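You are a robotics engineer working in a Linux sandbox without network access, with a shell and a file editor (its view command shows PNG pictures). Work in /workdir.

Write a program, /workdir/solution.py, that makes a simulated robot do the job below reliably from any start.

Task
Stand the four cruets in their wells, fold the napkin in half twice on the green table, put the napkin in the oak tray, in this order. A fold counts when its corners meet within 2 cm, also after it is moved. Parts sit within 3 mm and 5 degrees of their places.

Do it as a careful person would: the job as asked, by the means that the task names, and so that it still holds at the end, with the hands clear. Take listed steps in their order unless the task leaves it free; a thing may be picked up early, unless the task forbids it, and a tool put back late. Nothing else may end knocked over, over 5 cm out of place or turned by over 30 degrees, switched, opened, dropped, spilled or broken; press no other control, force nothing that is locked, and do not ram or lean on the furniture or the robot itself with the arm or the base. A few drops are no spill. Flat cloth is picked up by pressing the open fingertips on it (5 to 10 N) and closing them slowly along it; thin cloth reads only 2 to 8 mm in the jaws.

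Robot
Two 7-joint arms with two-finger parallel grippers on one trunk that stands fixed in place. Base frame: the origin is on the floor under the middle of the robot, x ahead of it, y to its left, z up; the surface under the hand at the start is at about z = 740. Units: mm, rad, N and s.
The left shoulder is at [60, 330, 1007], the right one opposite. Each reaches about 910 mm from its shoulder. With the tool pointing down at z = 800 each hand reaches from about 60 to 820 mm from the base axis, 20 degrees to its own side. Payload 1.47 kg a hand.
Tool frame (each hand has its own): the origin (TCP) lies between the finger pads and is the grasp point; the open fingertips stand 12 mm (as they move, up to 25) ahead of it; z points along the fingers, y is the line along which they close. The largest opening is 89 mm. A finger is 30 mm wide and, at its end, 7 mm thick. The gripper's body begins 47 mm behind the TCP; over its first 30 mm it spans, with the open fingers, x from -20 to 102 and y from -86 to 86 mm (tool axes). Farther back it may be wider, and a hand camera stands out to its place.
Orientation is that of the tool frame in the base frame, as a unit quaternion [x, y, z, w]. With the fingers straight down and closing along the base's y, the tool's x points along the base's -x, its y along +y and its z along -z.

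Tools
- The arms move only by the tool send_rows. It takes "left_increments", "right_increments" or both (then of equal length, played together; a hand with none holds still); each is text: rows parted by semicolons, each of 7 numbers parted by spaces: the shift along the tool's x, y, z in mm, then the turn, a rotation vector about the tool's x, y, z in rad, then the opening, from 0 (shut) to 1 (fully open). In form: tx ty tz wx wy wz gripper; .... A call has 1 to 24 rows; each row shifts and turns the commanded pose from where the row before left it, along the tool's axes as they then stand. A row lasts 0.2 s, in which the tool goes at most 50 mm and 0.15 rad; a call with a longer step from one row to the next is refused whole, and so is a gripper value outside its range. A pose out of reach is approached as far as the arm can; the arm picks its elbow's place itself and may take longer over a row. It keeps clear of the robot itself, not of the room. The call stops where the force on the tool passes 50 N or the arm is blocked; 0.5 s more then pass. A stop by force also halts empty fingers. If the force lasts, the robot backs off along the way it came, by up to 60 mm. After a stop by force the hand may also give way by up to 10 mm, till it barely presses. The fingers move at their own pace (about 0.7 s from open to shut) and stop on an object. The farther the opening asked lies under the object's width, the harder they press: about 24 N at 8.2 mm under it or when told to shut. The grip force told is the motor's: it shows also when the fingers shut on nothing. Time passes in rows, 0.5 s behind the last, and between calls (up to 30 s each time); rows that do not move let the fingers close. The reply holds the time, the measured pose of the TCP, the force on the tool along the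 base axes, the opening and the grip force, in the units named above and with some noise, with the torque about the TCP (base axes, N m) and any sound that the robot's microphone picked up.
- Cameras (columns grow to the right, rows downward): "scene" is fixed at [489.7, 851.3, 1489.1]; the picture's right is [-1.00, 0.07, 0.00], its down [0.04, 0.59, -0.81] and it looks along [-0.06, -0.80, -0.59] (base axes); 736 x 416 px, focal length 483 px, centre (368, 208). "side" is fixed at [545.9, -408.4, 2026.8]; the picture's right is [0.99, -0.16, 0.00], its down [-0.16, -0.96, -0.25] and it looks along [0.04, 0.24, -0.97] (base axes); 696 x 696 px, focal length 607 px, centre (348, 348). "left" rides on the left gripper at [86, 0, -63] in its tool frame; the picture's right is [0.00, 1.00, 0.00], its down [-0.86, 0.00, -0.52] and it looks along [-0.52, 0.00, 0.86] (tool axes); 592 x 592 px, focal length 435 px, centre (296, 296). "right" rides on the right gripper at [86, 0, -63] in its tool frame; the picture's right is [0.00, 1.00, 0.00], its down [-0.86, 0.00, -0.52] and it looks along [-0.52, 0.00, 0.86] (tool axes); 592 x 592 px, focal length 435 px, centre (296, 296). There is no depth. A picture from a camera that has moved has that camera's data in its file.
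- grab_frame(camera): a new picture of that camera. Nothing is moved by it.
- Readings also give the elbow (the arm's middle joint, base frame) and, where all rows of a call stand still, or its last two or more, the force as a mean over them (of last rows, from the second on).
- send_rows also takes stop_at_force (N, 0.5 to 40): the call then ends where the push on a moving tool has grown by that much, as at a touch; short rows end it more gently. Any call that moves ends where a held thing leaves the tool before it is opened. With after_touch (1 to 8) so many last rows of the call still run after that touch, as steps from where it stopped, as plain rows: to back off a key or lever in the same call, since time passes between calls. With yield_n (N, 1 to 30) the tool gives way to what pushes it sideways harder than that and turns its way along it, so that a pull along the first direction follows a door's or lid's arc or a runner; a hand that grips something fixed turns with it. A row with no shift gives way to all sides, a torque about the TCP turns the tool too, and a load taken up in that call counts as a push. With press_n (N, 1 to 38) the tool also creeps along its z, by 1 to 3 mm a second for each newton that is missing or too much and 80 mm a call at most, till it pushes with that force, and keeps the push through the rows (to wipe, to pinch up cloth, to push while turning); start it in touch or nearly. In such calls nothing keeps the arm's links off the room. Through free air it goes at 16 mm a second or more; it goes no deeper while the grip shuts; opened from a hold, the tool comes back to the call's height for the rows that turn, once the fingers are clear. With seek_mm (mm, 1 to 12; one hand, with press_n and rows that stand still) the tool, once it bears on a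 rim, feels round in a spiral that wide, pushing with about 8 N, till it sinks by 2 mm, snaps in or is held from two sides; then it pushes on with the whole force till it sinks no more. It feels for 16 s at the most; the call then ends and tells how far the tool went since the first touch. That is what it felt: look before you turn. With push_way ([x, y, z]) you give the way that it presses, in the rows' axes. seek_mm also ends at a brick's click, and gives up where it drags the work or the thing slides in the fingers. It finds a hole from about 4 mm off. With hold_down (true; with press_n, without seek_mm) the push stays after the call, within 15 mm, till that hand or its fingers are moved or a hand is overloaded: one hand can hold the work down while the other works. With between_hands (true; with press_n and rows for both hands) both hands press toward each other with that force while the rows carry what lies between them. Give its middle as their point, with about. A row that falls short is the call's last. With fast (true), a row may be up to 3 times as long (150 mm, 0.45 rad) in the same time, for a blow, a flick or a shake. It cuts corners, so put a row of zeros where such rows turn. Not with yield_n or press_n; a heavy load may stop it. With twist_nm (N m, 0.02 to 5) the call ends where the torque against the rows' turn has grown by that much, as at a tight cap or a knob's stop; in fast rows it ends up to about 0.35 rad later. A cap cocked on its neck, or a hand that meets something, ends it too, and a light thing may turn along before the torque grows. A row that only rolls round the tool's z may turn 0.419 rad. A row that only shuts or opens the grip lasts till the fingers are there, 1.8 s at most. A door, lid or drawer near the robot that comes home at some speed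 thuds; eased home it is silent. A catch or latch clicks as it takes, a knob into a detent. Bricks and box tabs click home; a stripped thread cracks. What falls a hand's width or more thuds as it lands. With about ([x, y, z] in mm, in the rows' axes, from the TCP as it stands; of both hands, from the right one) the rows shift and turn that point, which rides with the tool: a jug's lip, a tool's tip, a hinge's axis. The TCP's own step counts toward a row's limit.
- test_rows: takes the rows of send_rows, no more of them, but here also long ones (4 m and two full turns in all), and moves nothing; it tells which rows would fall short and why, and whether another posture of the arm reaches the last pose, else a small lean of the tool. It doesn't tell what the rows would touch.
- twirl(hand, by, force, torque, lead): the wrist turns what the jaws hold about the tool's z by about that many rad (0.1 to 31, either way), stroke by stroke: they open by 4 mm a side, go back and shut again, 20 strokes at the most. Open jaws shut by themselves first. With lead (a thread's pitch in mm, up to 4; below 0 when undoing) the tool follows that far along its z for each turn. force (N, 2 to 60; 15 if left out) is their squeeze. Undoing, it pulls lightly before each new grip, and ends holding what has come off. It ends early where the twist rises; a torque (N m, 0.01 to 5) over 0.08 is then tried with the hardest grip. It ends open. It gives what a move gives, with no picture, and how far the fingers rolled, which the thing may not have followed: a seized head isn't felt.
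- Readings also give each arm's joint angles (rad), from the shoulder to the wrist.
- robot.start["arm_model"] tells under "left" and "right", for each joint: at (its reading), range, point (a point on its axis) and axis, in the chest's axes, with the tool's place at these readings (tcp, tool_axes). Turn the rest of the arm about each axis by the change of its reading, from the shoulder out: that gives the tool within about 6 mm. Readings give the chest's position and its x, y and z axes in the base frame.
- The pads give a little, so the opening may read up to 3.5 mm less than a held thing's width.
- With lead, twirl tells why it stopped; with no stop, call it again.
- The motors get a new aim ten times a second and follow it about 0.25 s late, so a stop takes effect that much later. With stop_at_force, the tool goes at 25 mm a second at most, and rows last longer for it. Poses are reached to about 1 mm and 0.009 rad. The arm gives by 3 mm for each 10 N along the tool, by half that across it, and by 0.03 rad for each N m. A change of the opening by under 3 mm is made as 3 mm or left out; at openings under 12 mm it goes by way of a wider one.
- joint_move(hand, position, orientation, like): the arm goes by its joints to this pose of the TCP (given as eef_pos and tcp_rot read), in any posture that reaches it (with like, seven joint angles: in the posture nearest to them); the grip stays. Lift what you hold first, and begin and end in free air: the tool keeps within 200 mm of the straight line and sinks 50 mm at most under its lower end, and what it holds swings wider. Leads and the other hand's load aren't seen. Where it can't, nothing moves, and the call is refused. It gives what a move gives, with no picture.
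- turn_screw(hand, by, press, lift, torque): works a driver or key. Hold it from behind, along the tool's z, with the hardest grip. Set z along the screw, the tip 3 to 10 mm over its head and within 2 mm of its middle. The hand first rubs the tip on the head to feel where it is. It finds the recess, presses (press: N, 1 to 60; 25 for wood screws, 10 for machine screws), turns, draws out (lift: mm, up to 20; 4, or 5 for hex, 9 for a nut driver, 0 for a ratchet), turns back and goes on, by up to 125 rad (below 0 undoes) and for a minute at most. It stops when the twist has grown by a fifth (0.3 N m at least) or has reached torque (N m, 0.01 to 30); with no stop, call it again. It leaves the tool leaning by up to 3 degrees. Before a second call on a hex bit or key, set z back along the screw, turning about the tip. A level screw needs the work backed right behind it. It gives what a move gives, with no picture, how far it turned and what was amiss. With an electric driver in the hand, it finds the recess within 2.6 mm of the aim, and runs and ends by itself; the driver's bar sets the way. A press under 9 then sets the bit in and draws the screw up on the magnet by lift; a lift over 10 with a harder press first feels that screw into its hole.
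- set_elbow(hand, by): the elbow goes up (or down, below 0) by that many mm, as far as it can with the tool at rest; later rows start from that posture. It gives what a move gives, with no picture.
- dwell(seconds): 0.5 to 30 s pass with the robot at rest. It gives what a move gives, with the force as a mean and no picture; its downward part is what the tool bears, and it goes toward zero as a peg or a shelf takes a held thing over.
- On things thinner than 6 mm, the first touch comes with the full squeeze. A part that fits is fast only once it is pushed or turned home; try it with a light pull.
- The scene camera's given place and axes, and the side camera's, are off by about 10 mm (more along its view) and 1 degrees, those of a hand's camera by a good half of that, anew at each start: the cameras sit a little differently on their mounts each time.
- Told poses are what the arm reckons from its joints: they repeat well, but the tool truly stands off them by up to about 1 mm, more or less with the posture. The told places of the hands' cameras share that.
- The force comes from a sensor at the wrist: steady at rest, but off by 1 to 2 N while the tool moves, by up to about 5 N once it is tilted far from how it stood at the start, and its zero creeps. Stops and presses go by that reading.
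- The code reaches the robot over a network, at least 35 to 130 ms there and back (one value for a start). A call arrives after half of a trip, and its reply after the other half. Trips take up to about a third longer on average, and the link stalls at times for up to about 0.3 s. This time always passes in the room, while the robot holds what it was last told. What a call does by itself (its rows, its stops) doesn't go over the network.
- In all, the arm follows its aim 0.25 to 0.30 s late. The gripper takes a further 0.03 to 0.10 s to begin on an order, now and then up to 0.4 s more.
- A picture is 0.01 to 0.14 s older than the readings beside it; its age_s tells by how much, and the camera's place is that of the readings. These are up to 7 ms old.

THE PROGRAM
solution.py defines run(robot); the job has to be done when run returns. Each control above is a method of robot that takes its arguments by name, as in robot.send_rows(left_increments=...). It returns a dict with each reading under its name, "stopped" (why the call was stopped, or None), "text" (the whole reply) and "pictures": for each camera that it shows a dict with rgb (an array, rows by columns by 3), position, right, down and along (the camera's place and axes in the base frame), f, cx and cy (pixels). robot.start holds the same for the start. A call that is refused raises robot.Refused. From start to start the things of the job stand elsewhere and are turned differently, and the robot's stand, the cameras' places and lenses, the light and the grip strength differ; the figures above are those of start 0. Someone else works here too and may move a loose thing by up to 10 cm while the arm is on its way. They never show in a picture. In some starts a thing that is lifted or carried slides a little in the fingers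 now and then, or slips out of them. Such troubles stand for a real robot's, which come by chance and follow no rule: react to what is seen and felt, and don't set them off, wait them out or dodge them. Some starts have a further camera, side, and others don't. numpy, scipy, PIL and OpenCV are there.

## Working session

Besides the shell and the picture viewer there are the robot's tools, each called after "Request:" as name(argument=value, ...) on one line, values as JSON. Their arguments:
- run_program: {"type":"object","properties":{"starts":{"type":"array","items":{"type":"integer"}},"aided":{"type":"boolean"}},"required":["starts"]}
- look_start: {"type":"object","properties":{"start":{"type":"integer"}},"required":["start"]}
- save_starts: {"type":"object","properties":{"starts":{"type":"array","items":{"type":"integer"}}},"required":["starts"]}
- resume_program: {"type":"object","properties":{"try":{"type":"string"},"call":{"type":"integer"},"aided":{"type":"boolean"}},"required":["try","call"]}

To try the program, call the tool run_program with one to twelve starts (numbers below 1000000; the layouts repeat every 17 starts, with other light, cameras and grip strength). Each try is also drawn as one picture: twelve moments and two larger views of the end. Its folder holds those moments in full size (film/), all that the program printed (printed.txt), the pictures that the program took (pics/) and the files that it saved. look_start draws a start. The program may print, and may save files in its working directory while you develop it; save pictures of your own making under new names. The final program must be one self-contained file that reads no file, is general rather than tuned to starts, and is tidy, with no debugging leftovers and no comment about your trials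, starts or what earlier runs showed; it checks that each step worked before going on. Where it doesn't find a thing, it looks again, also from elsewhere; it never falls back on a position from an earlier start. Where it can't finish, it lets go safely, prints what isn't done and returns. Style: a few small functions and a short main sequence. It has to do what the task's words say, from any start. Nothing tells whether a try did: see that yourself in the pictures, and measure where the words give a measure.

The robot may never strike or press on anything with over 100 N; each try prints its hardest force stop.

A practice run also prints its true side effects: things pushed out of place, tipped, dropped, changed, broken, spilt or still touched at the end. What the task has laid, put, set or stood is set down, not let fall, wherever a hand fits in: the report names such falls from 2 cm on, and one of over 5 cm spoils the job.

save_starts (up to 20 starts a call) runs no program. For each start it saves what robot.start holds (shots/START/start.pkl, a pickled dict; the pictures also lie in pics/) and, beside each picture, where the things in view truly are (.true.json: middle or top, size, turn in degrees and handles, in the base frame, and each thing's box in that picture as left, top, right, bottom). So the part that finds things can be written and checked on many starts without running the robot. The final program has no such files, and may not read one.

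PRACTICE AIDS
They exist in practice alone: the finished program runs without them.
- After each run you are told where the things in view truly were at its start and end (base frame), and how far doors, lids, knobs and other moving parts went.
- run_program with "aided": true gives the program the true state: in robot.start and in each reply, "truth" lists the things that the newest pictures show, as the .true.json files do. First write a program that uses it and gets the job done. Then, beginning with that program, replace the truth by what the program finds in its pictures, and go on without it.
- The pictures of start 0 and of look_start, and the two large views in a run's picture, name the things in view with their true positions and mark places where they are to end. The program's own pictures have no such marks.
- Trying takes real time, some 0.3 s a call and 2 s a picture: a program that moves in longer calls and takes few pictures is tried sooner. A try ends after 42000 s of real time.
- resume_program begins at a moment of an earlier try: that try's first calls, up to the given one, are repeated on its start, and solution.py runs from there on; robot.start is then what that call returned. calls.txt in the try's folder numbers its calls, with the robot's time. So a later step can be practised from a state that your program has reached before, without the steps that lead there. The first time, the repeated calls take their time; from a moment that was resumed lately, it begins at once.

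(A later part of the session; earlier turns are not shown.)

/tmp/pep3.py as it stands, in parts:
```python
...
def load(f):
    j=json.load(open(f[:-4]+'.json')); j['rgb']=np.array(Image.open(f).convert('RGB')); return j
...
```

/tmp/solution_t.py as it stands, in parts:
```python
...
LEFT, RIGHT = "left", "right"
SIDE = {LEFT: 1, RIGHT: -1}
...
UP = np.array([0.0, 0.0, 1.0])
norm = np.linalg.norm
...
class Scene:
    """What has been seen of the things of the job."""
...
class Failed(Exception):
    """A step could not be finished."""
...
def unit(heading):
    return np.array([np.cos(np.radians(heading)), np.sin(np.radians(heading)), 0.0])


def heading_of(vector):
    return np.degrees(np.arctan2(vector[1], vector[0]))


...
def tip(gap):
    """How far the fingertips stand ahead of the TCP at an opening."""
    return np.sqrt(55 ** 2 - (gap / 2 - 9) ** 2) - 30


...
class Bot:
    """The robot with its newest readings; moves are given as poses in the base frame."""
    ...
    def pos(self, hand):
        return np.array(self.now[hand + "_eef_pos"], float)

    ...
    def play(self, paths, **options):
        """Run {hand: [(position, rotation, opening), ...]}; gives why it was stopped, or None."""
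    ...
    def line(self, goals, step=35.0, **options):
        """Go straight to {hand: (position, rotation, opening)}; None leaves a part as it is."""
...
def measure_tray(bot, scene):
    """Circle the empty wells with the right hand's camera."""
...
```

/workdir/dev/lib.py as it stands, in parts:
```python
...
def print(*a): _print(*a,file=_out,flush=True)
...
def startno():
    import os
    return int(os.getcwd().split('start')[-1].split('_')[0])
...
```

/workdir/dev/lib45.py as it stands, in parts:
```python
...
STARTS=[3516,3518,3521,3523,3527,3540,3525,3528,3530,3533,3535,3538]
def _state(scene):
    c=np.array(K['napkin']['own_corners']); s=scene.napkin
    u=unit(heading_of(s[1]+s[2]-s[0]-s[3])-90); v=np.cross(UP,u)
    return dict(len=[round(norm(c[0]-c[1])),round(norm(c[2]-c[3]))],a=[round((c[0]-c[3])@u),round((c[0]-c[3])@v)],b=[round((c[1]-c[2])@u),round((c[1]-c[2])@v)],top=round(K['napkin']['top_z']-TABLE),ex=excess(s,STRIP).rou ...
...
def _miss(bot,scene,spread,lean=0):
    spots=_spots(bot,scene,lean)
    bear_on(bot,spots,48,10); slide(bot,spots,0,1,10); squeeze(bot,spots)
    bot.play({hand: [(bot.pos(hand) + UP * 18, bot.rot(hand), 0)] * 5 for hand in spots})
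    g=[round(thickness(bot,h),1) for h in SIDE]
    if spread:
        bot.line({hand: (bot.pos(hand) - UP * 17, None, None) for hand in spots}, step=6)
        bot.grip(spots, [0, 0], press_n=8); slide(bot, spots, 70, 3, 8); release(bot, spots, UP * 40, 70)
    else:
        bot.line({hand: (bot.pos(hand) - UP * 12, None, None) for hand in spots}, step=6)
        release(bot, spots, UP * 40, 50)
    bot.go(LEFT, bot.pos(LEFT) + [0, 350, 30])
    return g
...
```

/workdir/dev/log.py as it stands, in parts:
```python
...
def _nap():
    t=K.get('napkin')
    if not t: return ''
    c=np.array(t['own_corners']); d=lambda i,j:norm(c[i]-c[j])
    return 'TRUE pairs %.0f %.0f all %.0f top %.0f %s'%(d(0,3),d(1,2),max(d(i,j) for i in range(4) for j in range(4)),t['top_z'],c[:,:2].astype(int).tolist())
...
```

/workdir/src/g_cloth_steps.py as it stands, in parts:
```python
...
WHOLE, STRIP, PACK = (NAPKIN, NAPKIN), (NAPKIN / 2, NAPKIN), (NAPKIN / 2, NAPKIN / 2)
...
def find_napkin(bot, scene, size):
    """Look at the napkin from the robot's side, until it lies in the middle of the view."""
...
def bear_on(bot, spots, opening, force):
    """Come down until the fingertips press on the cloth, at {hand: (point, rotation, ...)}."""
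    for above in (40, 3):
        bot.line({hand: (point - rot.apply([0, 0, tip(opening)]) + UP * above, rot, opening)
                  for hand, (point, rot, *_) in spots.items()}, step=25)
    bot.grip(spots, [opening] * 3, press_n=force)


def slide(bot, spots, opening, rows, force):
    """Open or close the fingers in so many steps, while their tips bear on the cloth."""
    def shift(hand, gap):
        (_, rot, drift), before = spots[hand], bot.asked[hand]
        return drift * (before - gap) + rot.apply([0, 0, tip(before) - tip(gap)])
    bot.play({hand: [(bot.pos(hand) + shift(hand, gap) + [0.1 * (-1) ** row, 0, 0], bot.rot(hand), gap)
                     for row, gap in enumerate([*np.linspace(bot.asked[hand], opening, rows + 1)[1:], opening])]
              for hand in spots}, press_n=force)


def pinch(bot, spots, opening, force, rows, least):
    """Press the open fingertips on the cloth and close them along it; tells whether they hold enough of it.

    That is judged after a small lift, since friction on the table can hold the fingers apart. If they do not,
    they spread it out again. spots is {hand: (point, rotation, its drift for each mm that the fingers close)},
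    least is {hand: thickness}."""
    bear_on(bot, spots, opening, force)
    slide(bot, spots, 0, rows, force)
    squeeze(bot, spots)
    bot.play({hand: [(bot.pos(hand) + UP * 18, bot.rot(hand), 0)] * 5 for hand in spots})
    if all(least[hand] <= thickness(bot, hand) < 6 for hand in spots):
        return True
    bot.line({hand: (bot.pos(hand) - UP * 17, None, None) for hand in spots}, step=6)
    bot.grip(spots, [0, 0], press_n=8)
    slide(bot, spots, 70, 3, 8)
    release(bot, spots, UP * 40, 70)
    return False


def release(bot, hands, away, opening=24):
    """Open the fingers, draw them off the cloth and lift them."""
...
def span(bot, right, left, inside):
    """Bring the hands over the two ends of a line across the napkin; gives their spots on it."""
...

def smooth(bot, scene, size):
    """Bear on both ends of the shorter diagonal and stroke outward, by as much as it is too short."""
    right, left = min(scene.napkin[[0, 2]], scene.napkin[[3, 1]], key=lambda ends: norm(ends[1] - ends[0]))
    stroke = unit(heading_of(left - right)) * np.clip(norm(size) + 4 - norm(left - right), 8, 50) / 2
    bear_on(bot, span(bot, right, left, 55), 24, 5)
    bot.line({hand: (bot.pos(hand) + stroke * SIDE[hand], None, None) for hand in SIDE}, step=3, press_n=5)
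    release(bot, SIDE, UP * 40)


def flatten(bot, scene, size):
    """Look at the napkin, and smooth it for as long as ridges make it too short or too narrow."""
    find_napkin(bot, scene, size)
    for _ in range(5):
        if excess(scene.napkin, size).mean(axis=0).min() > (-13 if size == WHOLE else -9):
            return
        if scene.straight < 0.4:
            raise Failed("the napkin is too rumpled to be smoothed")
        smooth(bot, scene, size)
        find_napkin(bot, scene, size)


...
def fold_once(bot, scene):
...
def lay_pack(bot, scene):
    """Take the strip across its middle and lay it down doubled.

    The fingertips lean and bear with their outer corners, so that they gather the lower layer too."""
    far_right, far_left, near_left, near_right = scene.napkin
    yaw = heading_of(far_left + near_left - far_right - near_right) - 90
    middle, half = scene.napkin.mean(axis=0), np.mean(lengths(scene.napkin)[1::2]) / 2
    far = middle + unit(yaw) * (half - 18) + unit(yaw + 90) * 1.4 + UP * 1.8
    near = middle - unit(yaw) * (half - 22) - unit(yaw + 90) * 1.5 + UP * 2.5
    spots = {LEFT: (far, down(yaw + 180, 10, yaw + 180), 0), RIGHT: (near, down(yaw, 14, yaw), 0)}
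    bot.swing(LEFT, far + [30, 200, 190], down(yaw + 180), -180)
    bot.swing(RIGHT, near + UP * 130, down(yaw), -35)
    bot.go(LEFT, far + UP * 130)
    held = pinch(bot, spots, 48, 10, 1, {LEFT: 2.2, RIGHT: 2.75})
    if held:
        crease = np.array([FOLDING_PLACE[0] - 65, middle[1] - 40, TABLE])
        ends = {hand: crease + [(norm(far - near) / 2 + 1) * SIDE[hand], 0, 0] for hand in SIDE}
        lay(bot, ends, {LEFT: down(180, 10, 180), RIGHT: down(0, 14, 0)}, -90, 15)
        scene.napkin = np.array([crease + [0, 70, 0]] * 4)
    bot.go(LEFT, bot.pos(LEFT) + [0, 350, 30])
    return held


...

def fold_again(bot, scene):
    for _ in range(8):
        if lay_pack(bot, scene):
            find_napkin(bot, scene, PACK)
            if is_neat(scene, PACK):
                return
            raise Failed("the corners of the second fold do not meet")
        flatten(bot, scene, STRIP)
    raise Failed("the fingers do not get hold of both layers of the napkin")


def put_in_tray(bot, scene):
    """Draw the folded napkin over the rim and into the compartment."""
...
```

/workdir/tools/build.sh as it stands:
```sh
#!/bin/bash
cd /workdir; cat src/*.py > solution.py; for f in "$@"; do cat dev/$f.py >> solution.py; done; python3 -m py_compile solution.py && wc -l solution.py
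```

Request:
run_program(starts=[3516,3518,3521,3523,3527,3540,3525,3528,3530,3533,3535,3538], aided=true)

```text
start 3516: the program ran to its end; ended at 397 s after 254 calls; force stops 0; side effects: none; picture: runs/089_start3516/film.png
truly, at the start (base frame, mm): salt shaker middle [550.0, 281.0, 771.0], turned -129.0 degrees; pepper shaker middle [653.0, 342.0, 773.0], turned 91.0 degrees; vinegar cruet middle [408.0, 330.0, 785.0], turned 124.0 degrees; oil cruet middle [737.0, 279.0, 785.0], turned -90.0 degrees; napkin middle [521.0, 6.0, 741.0], its own corners [[701.0, -150.0, 741.0], [675.0, 186.0, 741.0], [341.0, 160.0, 741.0], [363.0, -170.0, 741.0]], 100% lying open; green table top [695.0, -33.0, 740.0], turned 90.0 degrees; oak tray top [474.0, -330.0, 748.0], turned 90.0 degrees; oak tray middle [510.0, -330.0, 752.0], turned -90.0 degrees
truly, at the end (base frame, mm): salt shaker middle [550.0, 281.0, 771.0], turned -129.0 degrees; pepper shaker middle [653.0, 342.0, 773.0], turned 91.0 degrees; vinegar cruet middle [408.0, 330.0, 785.0], turned 124.0 degrees; oil cruet middle [737.0, 279.0, 785.0], turned -90.0 degrees; napkin middle [508.0, -6.0, 741.0], its own corners [[453.0, -183.0, 741.0], [403.0, 145.0, 741.0], [402.0, 145.0, 742.0], [454.0, -182.0, 742.0]], 51% lying open; green table top [695.0, -33.0, 740.0], turned 90.0 degrees; oak tray top [474.0, -330.0, 748.0], turned 90.0 degrees; oak tray middle [510.0, -330.0, 752.0], turned -90.0 degrees

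start 3518: the program ran to its end; ended at 439 s after 276 calls; force stops 0; side effects: none; picture: runs/089_start3518/film.png
truly, at the start (base frame, mm): salt shaker middle [389.0, 217.0, 771.0], turned 177.0 degrees; pepper shaker middle [458.0, 300.0, 773.0], turned -67.0 degrees; vinegar cruet middle [601.0, 383.0, 785.0], turned -100.0 degrees; oil cruet middle [683.0, 265.0, 785.0], turned 56.0 degrees; napkin middle [578.0, 68.0, 742.0], its own corners [[768.0, -73.0, 741.0], [723.0, 249.0, 741.0], [390.0, 204.0, 740.0], [432.0, -116.0, 741.0]], 98% lying open; green table top [745.0, -33.0, 740.0], turned 90.0 degrees; oak tray top [524.0, -330.0, 748.0], turned 90.0 degrees; oak tray middle [560.0, -330.0, 752.0], turned -90.0 degrees
truly, at the end (base frame, mm): salt shaker middle [389.0, 217.0, 771.0], turned 177.0 degrees; pepper shaker middle [458.0, 300.0, 773.0], turned -67.0 degrees; vinegar cruet middle [601.0, 383.0, 785.0], turned -100.0 degrees; oil cruet middle [683.0, 265.0, 785.0], turned 56.0 degrees; napkin middle [516.0, -13.0, 742.0], its own corners [[454.0, -184.0, 741.0], [422.0, 148.0, 741.0], [407.0, 124.0, 741.0], [453.0, -183.0, 741.0]], 50% lying open; green table top [745.0, -33.0, 740.0], turned 90.0 degrees; oak tray top [524.0, -330.0, 748.0], turned 90.0 degrees; oak tray middle [560.0, -330.0, 752.0], turned -90.0 degrees

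start 3521: the program ran to its end; ended at 441 s after 256 calls; force stops 0; side effects: none; picture: runs/089_start3521/film.png
truly, at the start (base frame, mm): salt shaker middle [296.0, 328.0, 771.0], turned -48.0 degrees; pepper shaker middle [296.0, 390.0, 773.0], turned -177.0 degrees; vinegar cruet middle [480.0, 376.0, 785.0], turned 64.0 degrees; oil cruet middle [706.0, 302.0, 785.0], turned 84.0 degrees; napkin middle [445.0, 82.0, 741.0], its own corners [[636.0, -60.0, 741.0], [586.0, 273.0, 741.0], [254.0, 222.0, 741.0], [300.0, -105.0, 741.0]], 100% lying open; green table top [595.0, 17.0, 740.0], turned 90.0 degrees; oak tray top [374.0, -280.0, 748.0], turned 90.0 degrees; oak tray middle [410.0, -280.0, 752.0], turned -90.0 degrees
truly, at the end (base frame, mm): salt shaker middle [296.0, 328.0, 771.0], turned -48.0 degrees; pepper shaker middle [296.0, 390.0, 773.0], turned -177.0 degrees; vinegar cruet middle [480.0, 376.0, 785.0], turned 64.0 degrees; oil cruet middle [706.0, 302.0, 785.0], turned 84.0 degrees; napkin middle [502.0, 51.0, 742.0], its own corners [[448.0, -126.0, 741.0], [400.0, 204.0, 741.0], [390.0, 194.0, 741.0], [447.0, -120.0, 742.0]], 51% lying open; green table top [595.0, 17.0, 740.0], turned 90.0 degrees; oak tray top [374.0, -280.0, 748.0], turned 90.0 degrees; oak tray middle [410.0, -280.0, 752.0], turned -90.0 degrees; tray leaflet middle [816.0, -183.0, 873.0], turned -99.0 degrees

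start 3523: the program ran to its end; ended at 404 s after 256 calls; force stops 0; side effects: none; picture: runs/089_start3523/film.png
truly, at the start (base frame, mm): salt shaker middle [575.0, 254.0, 771.0], turned 114.0 degrees; pepper shaker middle [456.0, 369.0, 773.0], turned 58.0 degrees; vinegar cruet middle [427.0, 229.0, 785.0], turned -125.0 degrees; oil cruet middle [605.0, 356.0, 785.0], turned -62.0 degrees; napkin middle [563.0, 6.0, 741.0], its own corners [[766.0, -120.0, 741.0], [689.0, 205.0, 741.0], [362.0, 130.0, 741.0], [435.0, -193.0, 741.0]], 100% lying open; green table top [745.0, -33.0, 740.0], turned 90.0 degrees; oak tray top [524.0, -330.0, 748.0], turned 90.0 degrees; oak tray middle [560.0, -330.0, 752.0], turned -90.0 degrees
truly, at the end (base frame, mm): salt shaker middle [575.0, 254.0, 771.0], turned 114.0 degrees; pepper shaker middle [456.0, 369.0, 773.0], turned 58.0 degrees; vinegar cruet middle [427.0, 229.0, 785.0], turned -125.0 degrees; oil cruet middle [605.0, 356.0, 785.0], turned -62.0 degrees; napkin middle [520.0, 7.0, 741.0], its own corners [[472.0, -172.0, 741.0], [409.0, 149.0, 741.0], [407.0, 152.0, 741.0], [475.0, -172.0, 741.0]], 51% lying open; green table top [745.0, -33.0, 740.0], turned 90.0 degrees; oak tray top [524.0, -330.0, 748.0], turned 90.0 degrees; oak tray middle [560.0, -330.0, 752.0], turned -90.0 degrees

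start 3527: the program ran to its end; ended at 413 s after 256 calls; force stops 0; side effects: none; picture: runs/089_start3527/film.png
truly, at the start (base frame, mm): salt shaker middle [315.0, 330.0, 771.0], turned -113.0 degrees; pepper shaker middle [484.0, 406.0, 773.0], turned 5.0 degrees; vinegar cruet middle [437.0, 273.0, 785.0], turned 61.0 degrees; oil cruet middle [549.0, 380.0, 785.0], turned -164.0 degrees; napkin middle [428.0, 4.0, 741.0], its own corners [[613.0, -146.0, 741.0], [577.0, 188.0, 741.0], [243.0, 152.0, 741.0], [275.0, -177.0, 741.0]], 100% lying open; green table top [595.0, -33.0, 740.0], turned 90.0 degrees; oak tray middle [410.0, -330.0, 752.0], turned -90.0 degrees; tray leaflet middle [802.0, -276.0, 873.0], turned -79.0 degrees
truly, at the end (base frame, mm): salt shaker middle [315.0, 330.0, 771.0], turned -113.0 degrees; pepper shaker middle [484.0, 406.0, 773.0], turned 5.0 degrees; vinegar cruet middle [437.0, 273.0, 785.0], turned 61.0 degrees; oil cruet middle [549.0, 380.0, 785.0], turned -164.0 degrees; napkin middle [506.0, -15.0, 741.0], its own corners [[462.0, -196.0, 741.0], [394.0, 131.0, 741.0], [393.0, 131.0, 742.0], [463.0, -195.0, 742.0]], 51% lying open; green table top [595.0, -33.0, 740.0], turned 90.0 degrees; oak tray top [374.0, -330.0, 748.0], turned 90.0 degrees; oak tray middle [410.0, -330.0, 752.0], turned -90.0 degrees; tray leaflet middle [802.0, -276.0, 873.0], turned -79.0 degrees

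start 3540: the program ran to its end; ended at 431 s after 260 calls; force stops 0; side effects: none; picture: runs/089_start3540/film.png
truly, at the start (base frame, mm): salt shaker middle [575.0, 254.0, 771.0], turned 114.0 degrees; pepper shaker middle [456.0, 369.0, 773.0], turned 58.0 degrees; vinegar cruet middle [427.0, 229.0, 785.0], turned -125.0 degrees; oil cruet middle [605.0, 356.0, 785.0], turned -62.0 degrees; napkin middle [563.0, 6.0, 741.0], its own corners [[766.0, -120.0, 741.0], [689.0, 205.0, 741.0], [362.0, 130.0, 741.0], [435.0, -193.0, 741.0]], 100% lying open; green table top [745.0, -33.0, 740.0], turned 90.0 degrees; oak tray top [524.0, -330.0, 748.0], turned 90.0 degrees; oak tray middle [560.0, -330.0, 752.0], turned -90.0 degrees
truly, at the end (base frame, mm): salt shaker middle [575.0, 254.0, 771.0], turned 114.0 degrees; pepper shaker middle [456.0, 369.0, 773.0], turned 58.0 degrees; vinegar cruet middle [427.0, 229.0, 785.0], turned -125.0 degrees; oil cruet middle [605.0, 356.0, 785.0], turned -62.0 degrees; napkin middle [533.0, 22.0, 741.0], its own corners [[437.0, -138.0, 741.0], [469.0, 196.0, 741.0], [469.0, 197.0, 742.0], [437.0, -135.0, 741.0]], 51% lying open; green table top [745.0, -33.0, 740.0], turned 90.0 degrees; oak tray top [524.0, -330.0, 748.0], turned 90.0 degrees; oak tray middle [560.0, -330.0, 752.0], turned -90.0 degrees

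start 3525: the program ran to its end; ended at 422 s after 258 calls; force stops 0; side effects: none; picture: runs/089_start3525/film.png
truly, at the start (base frame, mm): salt shaker middle [663.0, 227.0, 771.0], turned 57.0 degrees; pepper shaker middle [487.0, 255.0, 773.0], turned 172.0 degrees; vinegar cruet middle [361.0, 366.0, 785.0], turned -7.0 degrees; oil cruet middle [251.0, 401.0, 785.0], turned -129.0 degrees; napkin middle [408.0, 55.0, 741.0], its own corners [[592.0, -96.0, 741.0], [558.0, 238.0, 741.0], [224.0, 204.0, 741.0], [254.0, -125.0, 741.0]], 100% lying open; green table top [595.0, -33.0, 740.0], turned 90.0 degrees; oak tray top [374.0, -330.0, 748.0], turned 90.0 degrees; oak tray middle [410.0, -330.0, 752.0], turned -90.0 degrees; tray leaflet middle [780.0, -297.0, 873.0], turned -95.0 degrees
truly, at the end (base frame, mm): salt shaker middle [663.0, 227.0, 771.0], turned 57.0 degrees; pepper shaker middle [487.0, 255.0, 773.0], turned 172.0 degrees; vinegar cruet middle [361.0, 366.0, 785.0], turned -7.0 degrees; oil cruet middle [251.0, 401.0, 785.0], turned -129.0 degrees; napkin middle [499.0, 11.0, 741.0], its own corners [[451.0, -167.0, 741.0], [390.0, 160.0, 741.0], [385.0, 150.0, 741.0], [449.0, -162.0, 742.0]], 51% lying open; green table top [595.0, -33.0, 740.0], turned 90.0 degrees; oak tray top [374.0, -330.0, 748.0], turned 90.0 degrees; oak tray middle [410.0, -330.0, 752.0], turned -90.0 degrees; tray leaflet middle [780.0, -297.0, 873.0], turned -95.0 degrees

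start 3528: the program ran to its end; ended at 429 s after 255 calls; force stops 0; side effects: none; picture: runs/089_start3528/film.png
truly, at the start (base frame, mm): salt shaker middle [593.0, 268.0, 771.0], turned 111.0 degrees; pepper shaker middle [343.0, 316.0, 773.0], turned -168.0 degrees; vinegar cruet middle [490.0, 387.0, 785.0], turned 0.0 degrees; oil cruet middle [766.0, 340.0, 785.0], turned -51.0 degrees; napkin middle [447.0, 63.0, 741.0], its own corners [[642.0, -75.0, 741.0], [583.0, 256.0, 741.0], [254.0, 198.0, 741.0], [307.0, -129.0, 741.0]], 100% lying open; green table top [645.0, -33.0, 740.0], turned 90.0 degrees; oak tray top [424.0, -330.0, 748.0], turned 90.0 degrees; oak tray middle [460.0, -330.0, 752.0], turned -90.0 degrees
truly, at the end (base frame, mm): salt shaker middle [593.0, 268.0, 771.0], turned 111.0 degrees; pepper shaker middle [343.0, 316.0, 773.0], turned -168.0 degrees; vinegar cruet middle [490.0, 387.0, 785.0], turned 0.0 degrees; oil cruet middle [766.0, 340.0, 785.0], turned -51.0 degrees; napkin middle [505.0, 9.0, 742.0], its own corners [[433.0, -152.0, 741.0], [405.0, 147.0, 741.0], [402.0, 148.0, 742.0], [434.0, -154.0, 741.0]], 50% lying open; green table top [645.0, -33.0, 740.0], turned 90.0 degrees; oak tray top [424.0, -330.0, 748.0], turned 90.0 degrees; oak tray middle [460.0, -330.0, 752.0], turned -90.0 degrees; tray leaflet middle [850.0, -193.0, 873.0], turned -98.0 degrees

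start 3530: the program ran to its end; ended at 399 s after 253 calls; force stops 0; side effects: none; picture: runs/089_start3530/film.png
truly, at the start (base frame, mm): salt shaker middle [424.0, 228.0, 771.0], turned 151.0 degrees; pepper shaker middle [724.0, 218.0, 773.0], turned 13.0 degrees; vinegar cruet middle [520.0, 232.0, 785.0], turned 95.0 degrees; oil cruet middle [713.0, 292.0, 785.0], turned -131.0 degrees; napkin middle [518.0, 11.0, 741.0], its own corners [[707.0, -134.0, 741.0], [661.0, 200.0, 741.0], [329.0, 154.0, 741.0], [371.0, -174.0, 741.0]], 100% lying open; green table top [695.0, -33.0, 740.0], turned 90.0 degrees; oak tray top [474.0, -330.0, 748.0], turned 90.0 degrees; oak tray middle [510.0, -330.0, 752.0], turned -90.0 degrees
truly, at the end (base frame, mm): salt shaker middle [424.0, 228.0, 771.0], turned 151.0 degrees; pepper shaker middle [724.0, 218.0, 773.0], turned 13.0 degrees; vinegar cruet middle [520.0, 232.0, 785.0], turned 95.0 degrees; oil cruet middle [713.0, 292.0, 785.0], turned -131.0 degrees; napkin middle [511.0, 14.0, 741.0], its own corners [[439.0, -159.0, 741.0], [422.0, 175.0, 741.0], [422.0, 176.0, 741.0], [440.0, -157.0, 742.0]], 51% lying open; green table top [695.0, -33.0, 740.0], turned 90.0 degrees; oak tray top [474.0, -330.0, 748.0], turned 90.0 degrees; oak tray middle [510.0, -330.0, 752.0], turned -90.0 degrees

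start 3533: the program ran to its end; ended at 407 s after 255 calls; force stops 0; side effects: none; picture: runs/089_start3533/film.png
truly, at the start (base frame, mm): salt shaker middle [550.0, 281.0, 771.0], turned -129.0 degrees; pepper shaker middle [653.0, 342.0, 773.0], turned 91.0 degrees; vinegar cruet middle [408.0, 330.0, 785.0], turned 124.0 degrees; oil cruet middle [737.0, 279.0, 785.0], turned -90.0 degrees; napkin middle [521.0, 6.0, 741.0], its own corners [[701.0, -150.0, 741.0], [675.0, 186.0, 741.0], [341.0, 160.0, 741.0], [363.0, -170.0, 741.0]], 100% lying open; green table top [695.0, -33.0, 740.0], turned 90.0 degrees; oak tray top [474.0, -330.0, 748.0], turned 90.0 degrees; oak tray middle [510.0, -330.0, 752.0], turned -90.0 degrees; tray leaflet middle [841.0, -302.0, 873.0], turned -93.0 degrees
truly, at the end (base frame, mm): salt shaker middle [550.0, 281.0, 771.0], turned -129.0 degrees; pepper shaker middle [653.0, 342.0, 773.0], turned 91.0 degrees; vinegar cruet middle [408.0, 330.0, 785.0], turned 124.0 degrees; oil cruet middle [737.0, 279.0, 785.0], turned -90.0 degrees; napkin middle [502.0, 25.0, 741.0], its own corners [[427.0, -144.0, 741.0], [416.0, 189.0, 741.0], [414.0, 187.0, 741.0], [428.0, -144.0, 742.0]], 51% lying open; green table top [695.0, -33.0, 740.0], turned 90.0 degrees; oak tray top [474.0, -330.0, 748.0], turned 90.0 degrees; oak tray middle [510.0, -330.0, 752.0], turned -90.0 degrees

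start 3535: the program ran to its end; ended at 454 s after 269 calls; force stops 0; side effects: none; picture: runs/089_start3535/film.png
truly, at the start (base frame, mm): salt shaker middle [389.0, 217.0, 771.0], turned 177.0 degrees; pepper shaker middle [458.0, 300.0, 773.0], turned -67.0 degrees; vinegar cruet middle [601.0, 382.0, 785.0], turned -100.0 degrees; oil cruet middle [683.0, 264.0, 785.0], turned 56.0 degrees; napkin middle [578.0, 68.0, 742.0], its own corners [[768.0, -73.0, 741.0], [723.0, 249.0, 741.0], [390.0, 204.0, 740.0], [432.0, -116.0, 741.0]], 98% lying open; green table top [745.0, -33.0, 740.0], turned 90.0 degrees; oak tray top [524.0, -330.0, 748.0], turned 90.0 degrees; oak tray middle [560.0, -330.0, 752.0], turned -90.0 degrees
truly, at the end (base frame, mm): salt shaker middle [389.0, 217.0, 771.0], turned 177.0 degrees; pepper shaker middle [458.0, 300.0, 773.0], turned -67.0 degrees; vinegar cruet middle [601.0, 382.0, 785.0], turned -100.0 degrees; oil cruet middle [683.0, 265.0, 785.0], turned 56.0 degrees; napkin middle [519.0, 4.0, 741.0], its own corners [[478.0, -177.0, 741.0], [406.0, 151.0, 741.0], [400.0, 142.0, 741.0], [478.0, -175.0, 742.0]], 51% lying open; green table top [745.0, -33.0, 740.0], turned 90.0 degrees; oak tray top [524.0, -330.0, 748.0], turned 90.0 degrees; oak tray middle [560.0, -330.0, 752.0], turned -90.0 degrees

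start 3538: the program ran to its end; ended at 423 s after 253 calls; force stops 0; side effects: none; picture: runs/089_start3538/film.png
truly, at the start (base frame, mm): salt shaker middle [296.0, 328.0, 771.0], turned -48.0 degrees; pepper shaker middle [296.0, 390.0, 773.0], turned -177.0 degrees; vinegar cruet middle [480.0, 376.0, 785.0], turned 64.0 degrees; oil cruet middle [706.0, 302.0, 785.0], turned 84.0 degrees; napkin middle [445.0, 82.0, 741.0], its own corners [[636.0, -60.0, 741.0], [586.0, 273.0, 741.0], [254.0, 222.0, 741.0], [300.0, -105.0, 741.0]], 100% lying open; green table top [595.0, 17.0, 740.0], turned 90.0 degrees; oak tray top [374.0, -280.0, 748.0], turned 90.0 degrees; oak tray middle [410.0, -280.0, 752.0], turned -90.0 degrees
truly, at the end (base frame, mm): salt shaker middle [296.0, 328.0, 771.0], turned -48.0 degrees; pepper shaker middle [296.0, 390.0, 773.0], turned -177.0 degrees; vinegar cruet middle [480.0, 376.0, 785.0], turned 64.0 degrees; oil cruet middle [706.0, 302.0, 785.0], turned 84.0 degrees; napkin middle [506.0, 37.0, 741.0], its own corners [[440.0, -137.0, 741.0], [411.0, 196.0, 741.0], [410.0, 194.0, 741.0], [439.0, -134.0, 742.0]], 51% lying open; green table top [595.0, 17.0, 740.0], turned 90.0 degrees; oak tray top [374.0, -280.0, 748.0], turned 90.0 degrees; oak tray middle [410.0, -280.0, 752.0], turned -90.0 degrees; tray leaflet middle [816.0, -183.0, 873.0], turned -99.0 degrees
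```

```bash
cd /workdir; cat > tools/cyc.py <<'E'
import glob,re,sys,ast
rows=[]
for f in sorted(glob.glob('/workdir/runs/%s_*/log.txt'%sys.argv[1])):
    for l in open(f):
        if l.startswith('Stopped') or 'Error' in l: print(f.split('start')[1][:4],l[:100].strip())
        if not l.startswith('CYC'): continue
        p=l[4:].strip().split(' | '); name,i=p[0].split(); pre=ast.literal_eval(p[1][3:])
        up=p[-1]; g=re.findall(r'([\d.]+)@(\d+)',up); r=ast.literal_eval(up[up.index('['):]) if '[' in up else [0]*4
        th=[float(a)-(28-int(b))/50 for a,b in g]
        rows.append((name,int(i),f.split('start')[1][:4],pre,th,r[3]-r[0],r[2]-r[1]))
for n in sorted({r[0] for r in rows}):
    print(n+':')
    print('  '+'\n  '.join('; '.join('%s/%d %s L%.1f R%.1f d%d,%d%s'%(r[2][2:],r[1],'ok' if max(map(abs,r[3][:4]))<4 and r[3][4]<10 else str(r[3]).replace(' ',''),*r[4],r[5],r[6],' <<' if r[4][1]<2.75 or r[4][1]>6 or r[4][0]<2.2 or max(abs(r[5]),abs(r[6]))>9 else '') for r in chunk) for chunk in (lambda R:[R[k:k+4] for k in range(0,len(R),4)])(sorted([r for r in rows if r[0]==n],key=lambda r:r[1]))))
E
python3 tools/cyc.py 089
```

```text
L1:
  18/0 [2,3,3,4,9] L2.8 R2.3 d0,-4 <<; 27/0 ok L3.0 R3.9 d-2,0; 28/0 ok L2.9 R4.1 d-1,1; 35/0 [1,3,5,6,9] L3.0 R1.5 d3,-14 <<
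  16/1 ok L3.1 R4.3 d-2,0; 23/1 ok L3.1 R4.0 d-3,2; 25/1 ok L2.9 R3.9 d-5,0; 33/1 ok L2.6 R4.0 d-5,0
  21/2 [0,-6,3,-4,5] L2.6 R3.7 d-25,1 <<; 30/2 ok L2.8 R3.9 d-2,-1; 38/2 ok L2.9 R3.5 d0,-2; 40/2 ok L3.0 R3.7 d-3,2
  18/3 [0,0,4,1,5] L3.1 R3.9 d0,-4; 27/3 ok L3.1 R4.1 d-2,-1; 28/3 ok L2.9 R4.1 d0,-1; 35/3 ok L2.7 R4.1 d-2,1
L3:
  16/0 ok L3.1 R3.9 d-2,0; 23/0 ok L3.1 R4.0 d-6,2; 25/0 ok L2.9 R3.9 d-1,0; 33/0 ok L3.1 R4.0 d-5,-1
  21/1 [2,-12,0,-10,9] L2.7 R3.5 d-22,5 <<; 30/1 ok L2.8 R3.6 d0,-1; 38/1 ok L2.4 R3.5 d-1,-1; 40/1 ok L2.9 R3.6 d-2,2
  18/2 ok L2.8 R4.1 d0,-2; 27/2 ok L2.7 R3.8 d0,-1; 28/2 ok L2.7 R3.7 d-2,-1; 35/2 ok L2.7 R4.1 d-3,1
  16/3 ok L3.2 R3.9 d-2,1; 23/3 ok L3.0 R4.2 d-4,2; 25/3 ok L2.9 R3.6 d-3,1; 33/3 ok L2.6 R3.6 d0,-1
R3:
  16/4 ok L3.2 R4.3 d-1,0; 18/4 ok L2.8 R3.9 d1,-23 <<; 21/4 [3,-6,2,-5,5] L3.1 R3.6 d-7,-16 <<; 23/4 [1,-2,0,-4,5] L3.1 R2.2 d-2,2 <<
  25/4 ok L2.9 R3.6 d-3,-12 <<; 27/4 ok L3.1 R3.8 d-1,-1; 28/4 ok L2.9 R2.3 d-1,1 <<; 30/4 ok L2.9 R3.9 d-1,1
  33/4 ok L2.6 R4.0 d-1,-1; 35/4 ok L2.4 R4.1 d-3,-20 <<; 38/4 ok L2.9 R4.0 d-3,0; 40/4 ok L3.0 R4.3 d-2,2
S8:
  21/0 ok L2.6 R1.8 d-3,-5 <<; 30/0 ok L2.8 R3.9 d0,-1; 38/0 ok L2.9 R4.0 d-1,-1; 40/0 ok L2.8 R4.3 d-2,1
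  18/1 [-1,1,-3,-10,7] L3.1 R3.4 d-1,0; 27/1 ok L2.8 R4.1 d-2,-1; 28/1 ok L2.7 R4.1 d-2,1; 35/1 ok L2.7 R1.9 d-4,-3 <<
  16/2 ok L3.2 R4.3 d-3,0; 23/2 ok L3.1 R4.0 d-3,2; 25/2 ok L2.9 R3.9 d-5,0; 33/2 ok L2.6 R4.0 d-2,-2
  21/3 [1,-6,1,-6,5] L3.0 R3.5 d-19,4 <<; 30/3 ok L2.8 R3.9 d-1,1; 38/3 ok L2.9 R3.5 d-5,-1; 40/3 ok L3.1 R3.6 d-3,2
```

```bash
cd /workdir && for d in runs/089_start3518 runs/089_start3535 runs/088_start3535 runs/089_start3516; do echo "== $d"; grep -E "spot_cloth|SM|squeeze" $d/log.txt | head -5 | cut -c1-230; done; python3 - <<'E'
import glob,json,numpy as np
from PIL import Image
tiles=[]
for d in ('089_start3518','089_start3535'):
    fs=[f for f in sorted(glob.glob(f'/workdir/runs/{d}/pics/*_right.png')) if abs(json.load(open(f[:-4]+'.json'))['position'][2]-1183)<6]
    tiles+=[Image.open(f).resize((440,440)) for f in fs[:4]]
im=Image.new('RGB',(1760,880))
for i,t in enumerate(tiles): im.paste(t,(440*(i%4),440*(i//4)))
im.save('/tmp/l16.png')
E
```

```text
== runs/089_start3518
31 t37 spot_cloth [[770, -71], [727, 242], [389, 207], [432, -117]] [316. 339. 326. 341.] 0.89 TRUE pairs 339 336 all 469 top 758 [[768, -73], [723, 249], [390, 204], [432, -116]]
42 t53 smooth SM
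47 t60 spot_cloth [[766, -75], [732, 253], [400, 212], [430, -118]] [330. 334. 331. 339.] 0.95 TRUE pairs 337 336 all 477 top 750 [[765, -79], [729, 254], [396, 206], [430, -118]]
55 t76 squeeze ('r', 2.1, 21.2) ('l', 2.1, 21.9)
67 t97 spot_cloth [[617, -158], [608, 180], [443, 179], [441, -161]] [338. 165. 340. 176.] 0.92 TRUE pairs 4 5 all 341 top 749 [[442, -158], [442, 180], [439, 176], [440, -161]]
== runs/089_start3535
25 t31 spot_cloth [[768, -74], [725, 238], [389, 205], [430, -119]] [315. 337. 326. 340.] 0.91 TRUE pairs 339 336 all 469 top 758 [[768, -73], [723, 249], [390, 204], [432, -116]]
37 t52 smooth SM
42 t59 spot_cloth [[763, -79], [730, 250], [402, 211], [428, -119]] [331. 330. 331. 337.] 0.94 TRUE pairs 336 334 all 476 top 750 [[764, -80], [729, 253], [398, 208], [430, -117]]
52 t99 squeeze ('r', 1.9, 26.0) ('l', 1.9, 27.9)
63 t119 spot_cloth [[611, -161], [605, 178], [442, 179], [438, -161]] [339. 163. 339. 173.] 0.95 TRUE pairs 3 8 all 341 top 749 [[440, -155], [444, 183], [439, 177], [439, -158]]
== runs/088_start3535
25 t33 spot_cloth [[767, -72], [722, 239], [388, 204], [431, -118]] [314. 336. 325. 339.] 0.91 TRUE pairs 339 336 all 469 top 758 [[768, -73], [723, 249], [390, 204], [432, -116]]
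37 t53 smooth SM
42 t61 spot_cloth [[762, -77], [731, 252], [402, 211], [429, -119]] [330. 332. 331. 336.] 0.92 TRUE pairs 336 333 all 476 top 749 [[764, -80], [729, 253], [399, 208], [430, -117]]
51 t83 squeeze ('r', 1.9, 23.5) ('l', 1.9, 20.8)
63 t103 spot_cloth [[605, -158], [616, 180], [448, 182], [437, -155]] [338. 168. 337. 168.] 0.88 TRUE pairs 4 13 all 343 top 760 [[438, -150], [461, 188], [449, 183], [438, -154]]
== runs/089_start3516
29 t37 spot_cloth [[701, -150], [678, 174], [342, 159], [362, -172]] [325. 336. 332. 340.] 0.89 TRUE pairs 339 335 all 475 top 752 [[701, -150], [675, 186], [341, 160], [363, -170]]
37 t54 squeeze ('r', 1.9, 21.0) ('l', 1.9, 21.0)
48 t73 spot_cloth [[589, -159], [584, 177], [420, 177], [420, -161]] [336. 164. 338. 170.] 0.91 TRUE pairs 4 1 all 339 top 744 [[423, -161], [420, 178], [419, 178], [420, -159]]
60 t94 squeeze ('l', 3.3, 20.7) ('r', 4.1, 21.1)
75 t114 spot_cloth [[593, -165], [584, 170], [423, 168], [423, -169]] [335. 162. 337. 170.] 0.88 TRUE pairs 2 1 all 337 top 747 [[425, -168], [422, 169], [421, 169], [424, -166]]
```

View /tmp/l16.png

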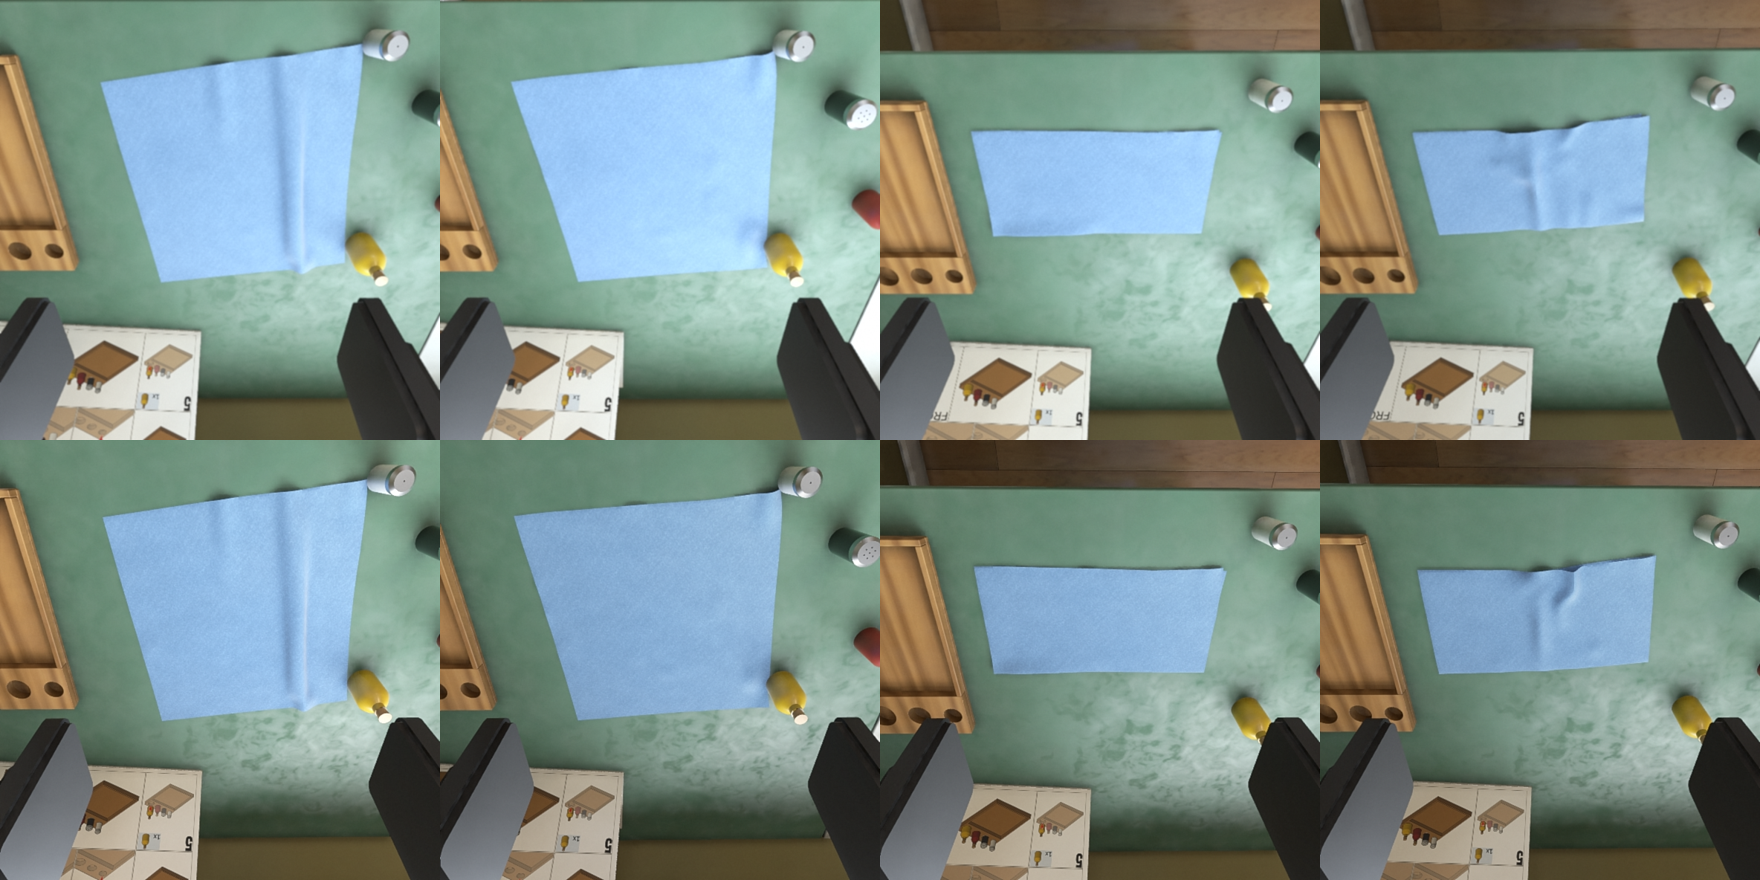

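```bash
cd /workdir && python3 - <<'E'
p='src/g_cloth_steps.py'; s=open(p).read()
def rep(a,b):
    global s
    assert s.count(a)==1,a
    s=s.replace(a,b)
a=s.index('def slide('); b=s.index('def pinch(')
s=s[:a]+'''def slide(bot, spots, opening, rows, force, late=None):
    """Open or close the fingers in so many steps, while their tips bear on the cloth; one hand may begin late."""
    paths, wait = {}, 3 if late else 0
    for hand, (_, rot, drift) in spots.items():
        before = bot.asked[hand]
        gaps = np.interp(np.arange(1, rows + wait + 2) - wait * (hand == late), [0, rows], [before, opening])
        shifts = [drift * (before - gap) + rot.apply([0, 0, tip(before) - tip(gap)]) for gap in gaps]
        paths[hand] = [(bot.pos(hand) + shift + [0.1 * (-1) ** row, 0, 0], bot.rot(hand), gap)
                       for row, (shift, gap) in enumerate(zip(shifts, gaps))]
    bot.play(paths, press_n=force)


'''+s[b:]
rep('def pinch(bot, spots, opening, force, rows, least):','def pinch(bot, spots, opening, force, rows, least, late=None):')
rep('    slide(bot, spots, 0, rows, force)\n','    slide(bot, spots, 0, rows, force, late)\n')
a=s.index('def smooth('); b=s.index('def flatten(')
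s=s[:a]+'''def smooth(bot, right, left, by):
    """Bear on both ends of a line across the napkin, and stroke outward by that much in all."""
    stroke = unit(heading_of(left - right)) * by / 2
    bear_on(bot, span(bot, right, left, 55), 24, 5)
    bot.line({hand: (bot.pos(hand) + stroke * SIDE[hand], None, None) for hand in SIDE}, step=3, press_n=5)
    release(bot, SIDE, UP * 40)


'''+s[b:]
rep('"""Look at the napkin, and smooth it for as long as ridges make it too short or too narrow."""','"""Look at the napkin, and smooth its shorter diagonal for as long as ridges make it too short or too narrow."""')
rep('''        smooth(bot, scene, size)
''','''        right, left = min(scene.napkin[[0, 2]], scene.napkin[[3, 1]], key=lambda ends: norm(ends[1] - ends[0]))
        smooth(bot, right, left, np.clip(norm(size) + 4 - norm(left - right), 8, 50))
''')
rep('''    The fingertips lean and bear with their outer corners, so that they gather the lower layer too."""''','''    The fingertips lean and bear with their outer corners, so that they gather the lower layer too. The hand at
    the crease closes first, or else the upper layer would swing toward the open edge and roll the crease."""''')
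rep('{LEFT: 2.2, RIGHT: 2.75})','{LEFT: 2.2, RIGHT: 2.75}, late=RIGHT)')
rep('''def fold_again(bot, scene):''','''def restore_strip(bot, scene):
    """A grip that missed leaves a ridge in the upper layer, which the outline does not show: stroke the open edge."""
    find_napkin(bot, scene, STRIP)
    smooth(bot, *(0.8 * scene.napkin[[3, 2]] + 0.2 * scene.napkin[[0, 1]]), 40)
    flatten(bot, scene, STRIP)


def fold_again(bot, scene):''')
rep('''            raise Failed("the corners of the second fold do not meet")
        flatten(bot, scene, STRIP)''','''            raise Failed("the corners of the second fold do not meet")
        restore_strip(bot, scene)''')
open(p,'w').write(s)
E
awk 'length>120{print FILENAME": "FNR}' src/*.py
cat > dev/e49.py <<'E'

# one provoked miss (upright fingers, or the open edge first), then the program's own way on
def _run(robot):
    global thickness
    k=STARTS.index(startno()) if startno() in STARTS else startno()
    bot,scene=Bot(robot),Scene(); measure_tray(bot,scene)
    try:
        fold_once(bot,scene); print('V v first',_state(scene))
        g=_miss(bot,scene,True,0); restore_strip(bot,scene); print('V v',g,_state(scene))
        _th=thickness
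        def thickness(b,h):
            r=_th(b,h); print('V g',h,round(r,2)); return r
        fold_again(bot,scene); print('PACK',_nap()[:24]); thickness=_th
        put_in_tray(bot,scene)
    except Failed as e: print('Stopped',e)
E
sed -i 's/slide(bot,spots,0,1,10); squeeze/slide(bot,spots,0,1,10,RIGHT); squeeze/' dev/lib45.py
tools/build.sh log lib45 e49
```

```text
1379 solution.py
```

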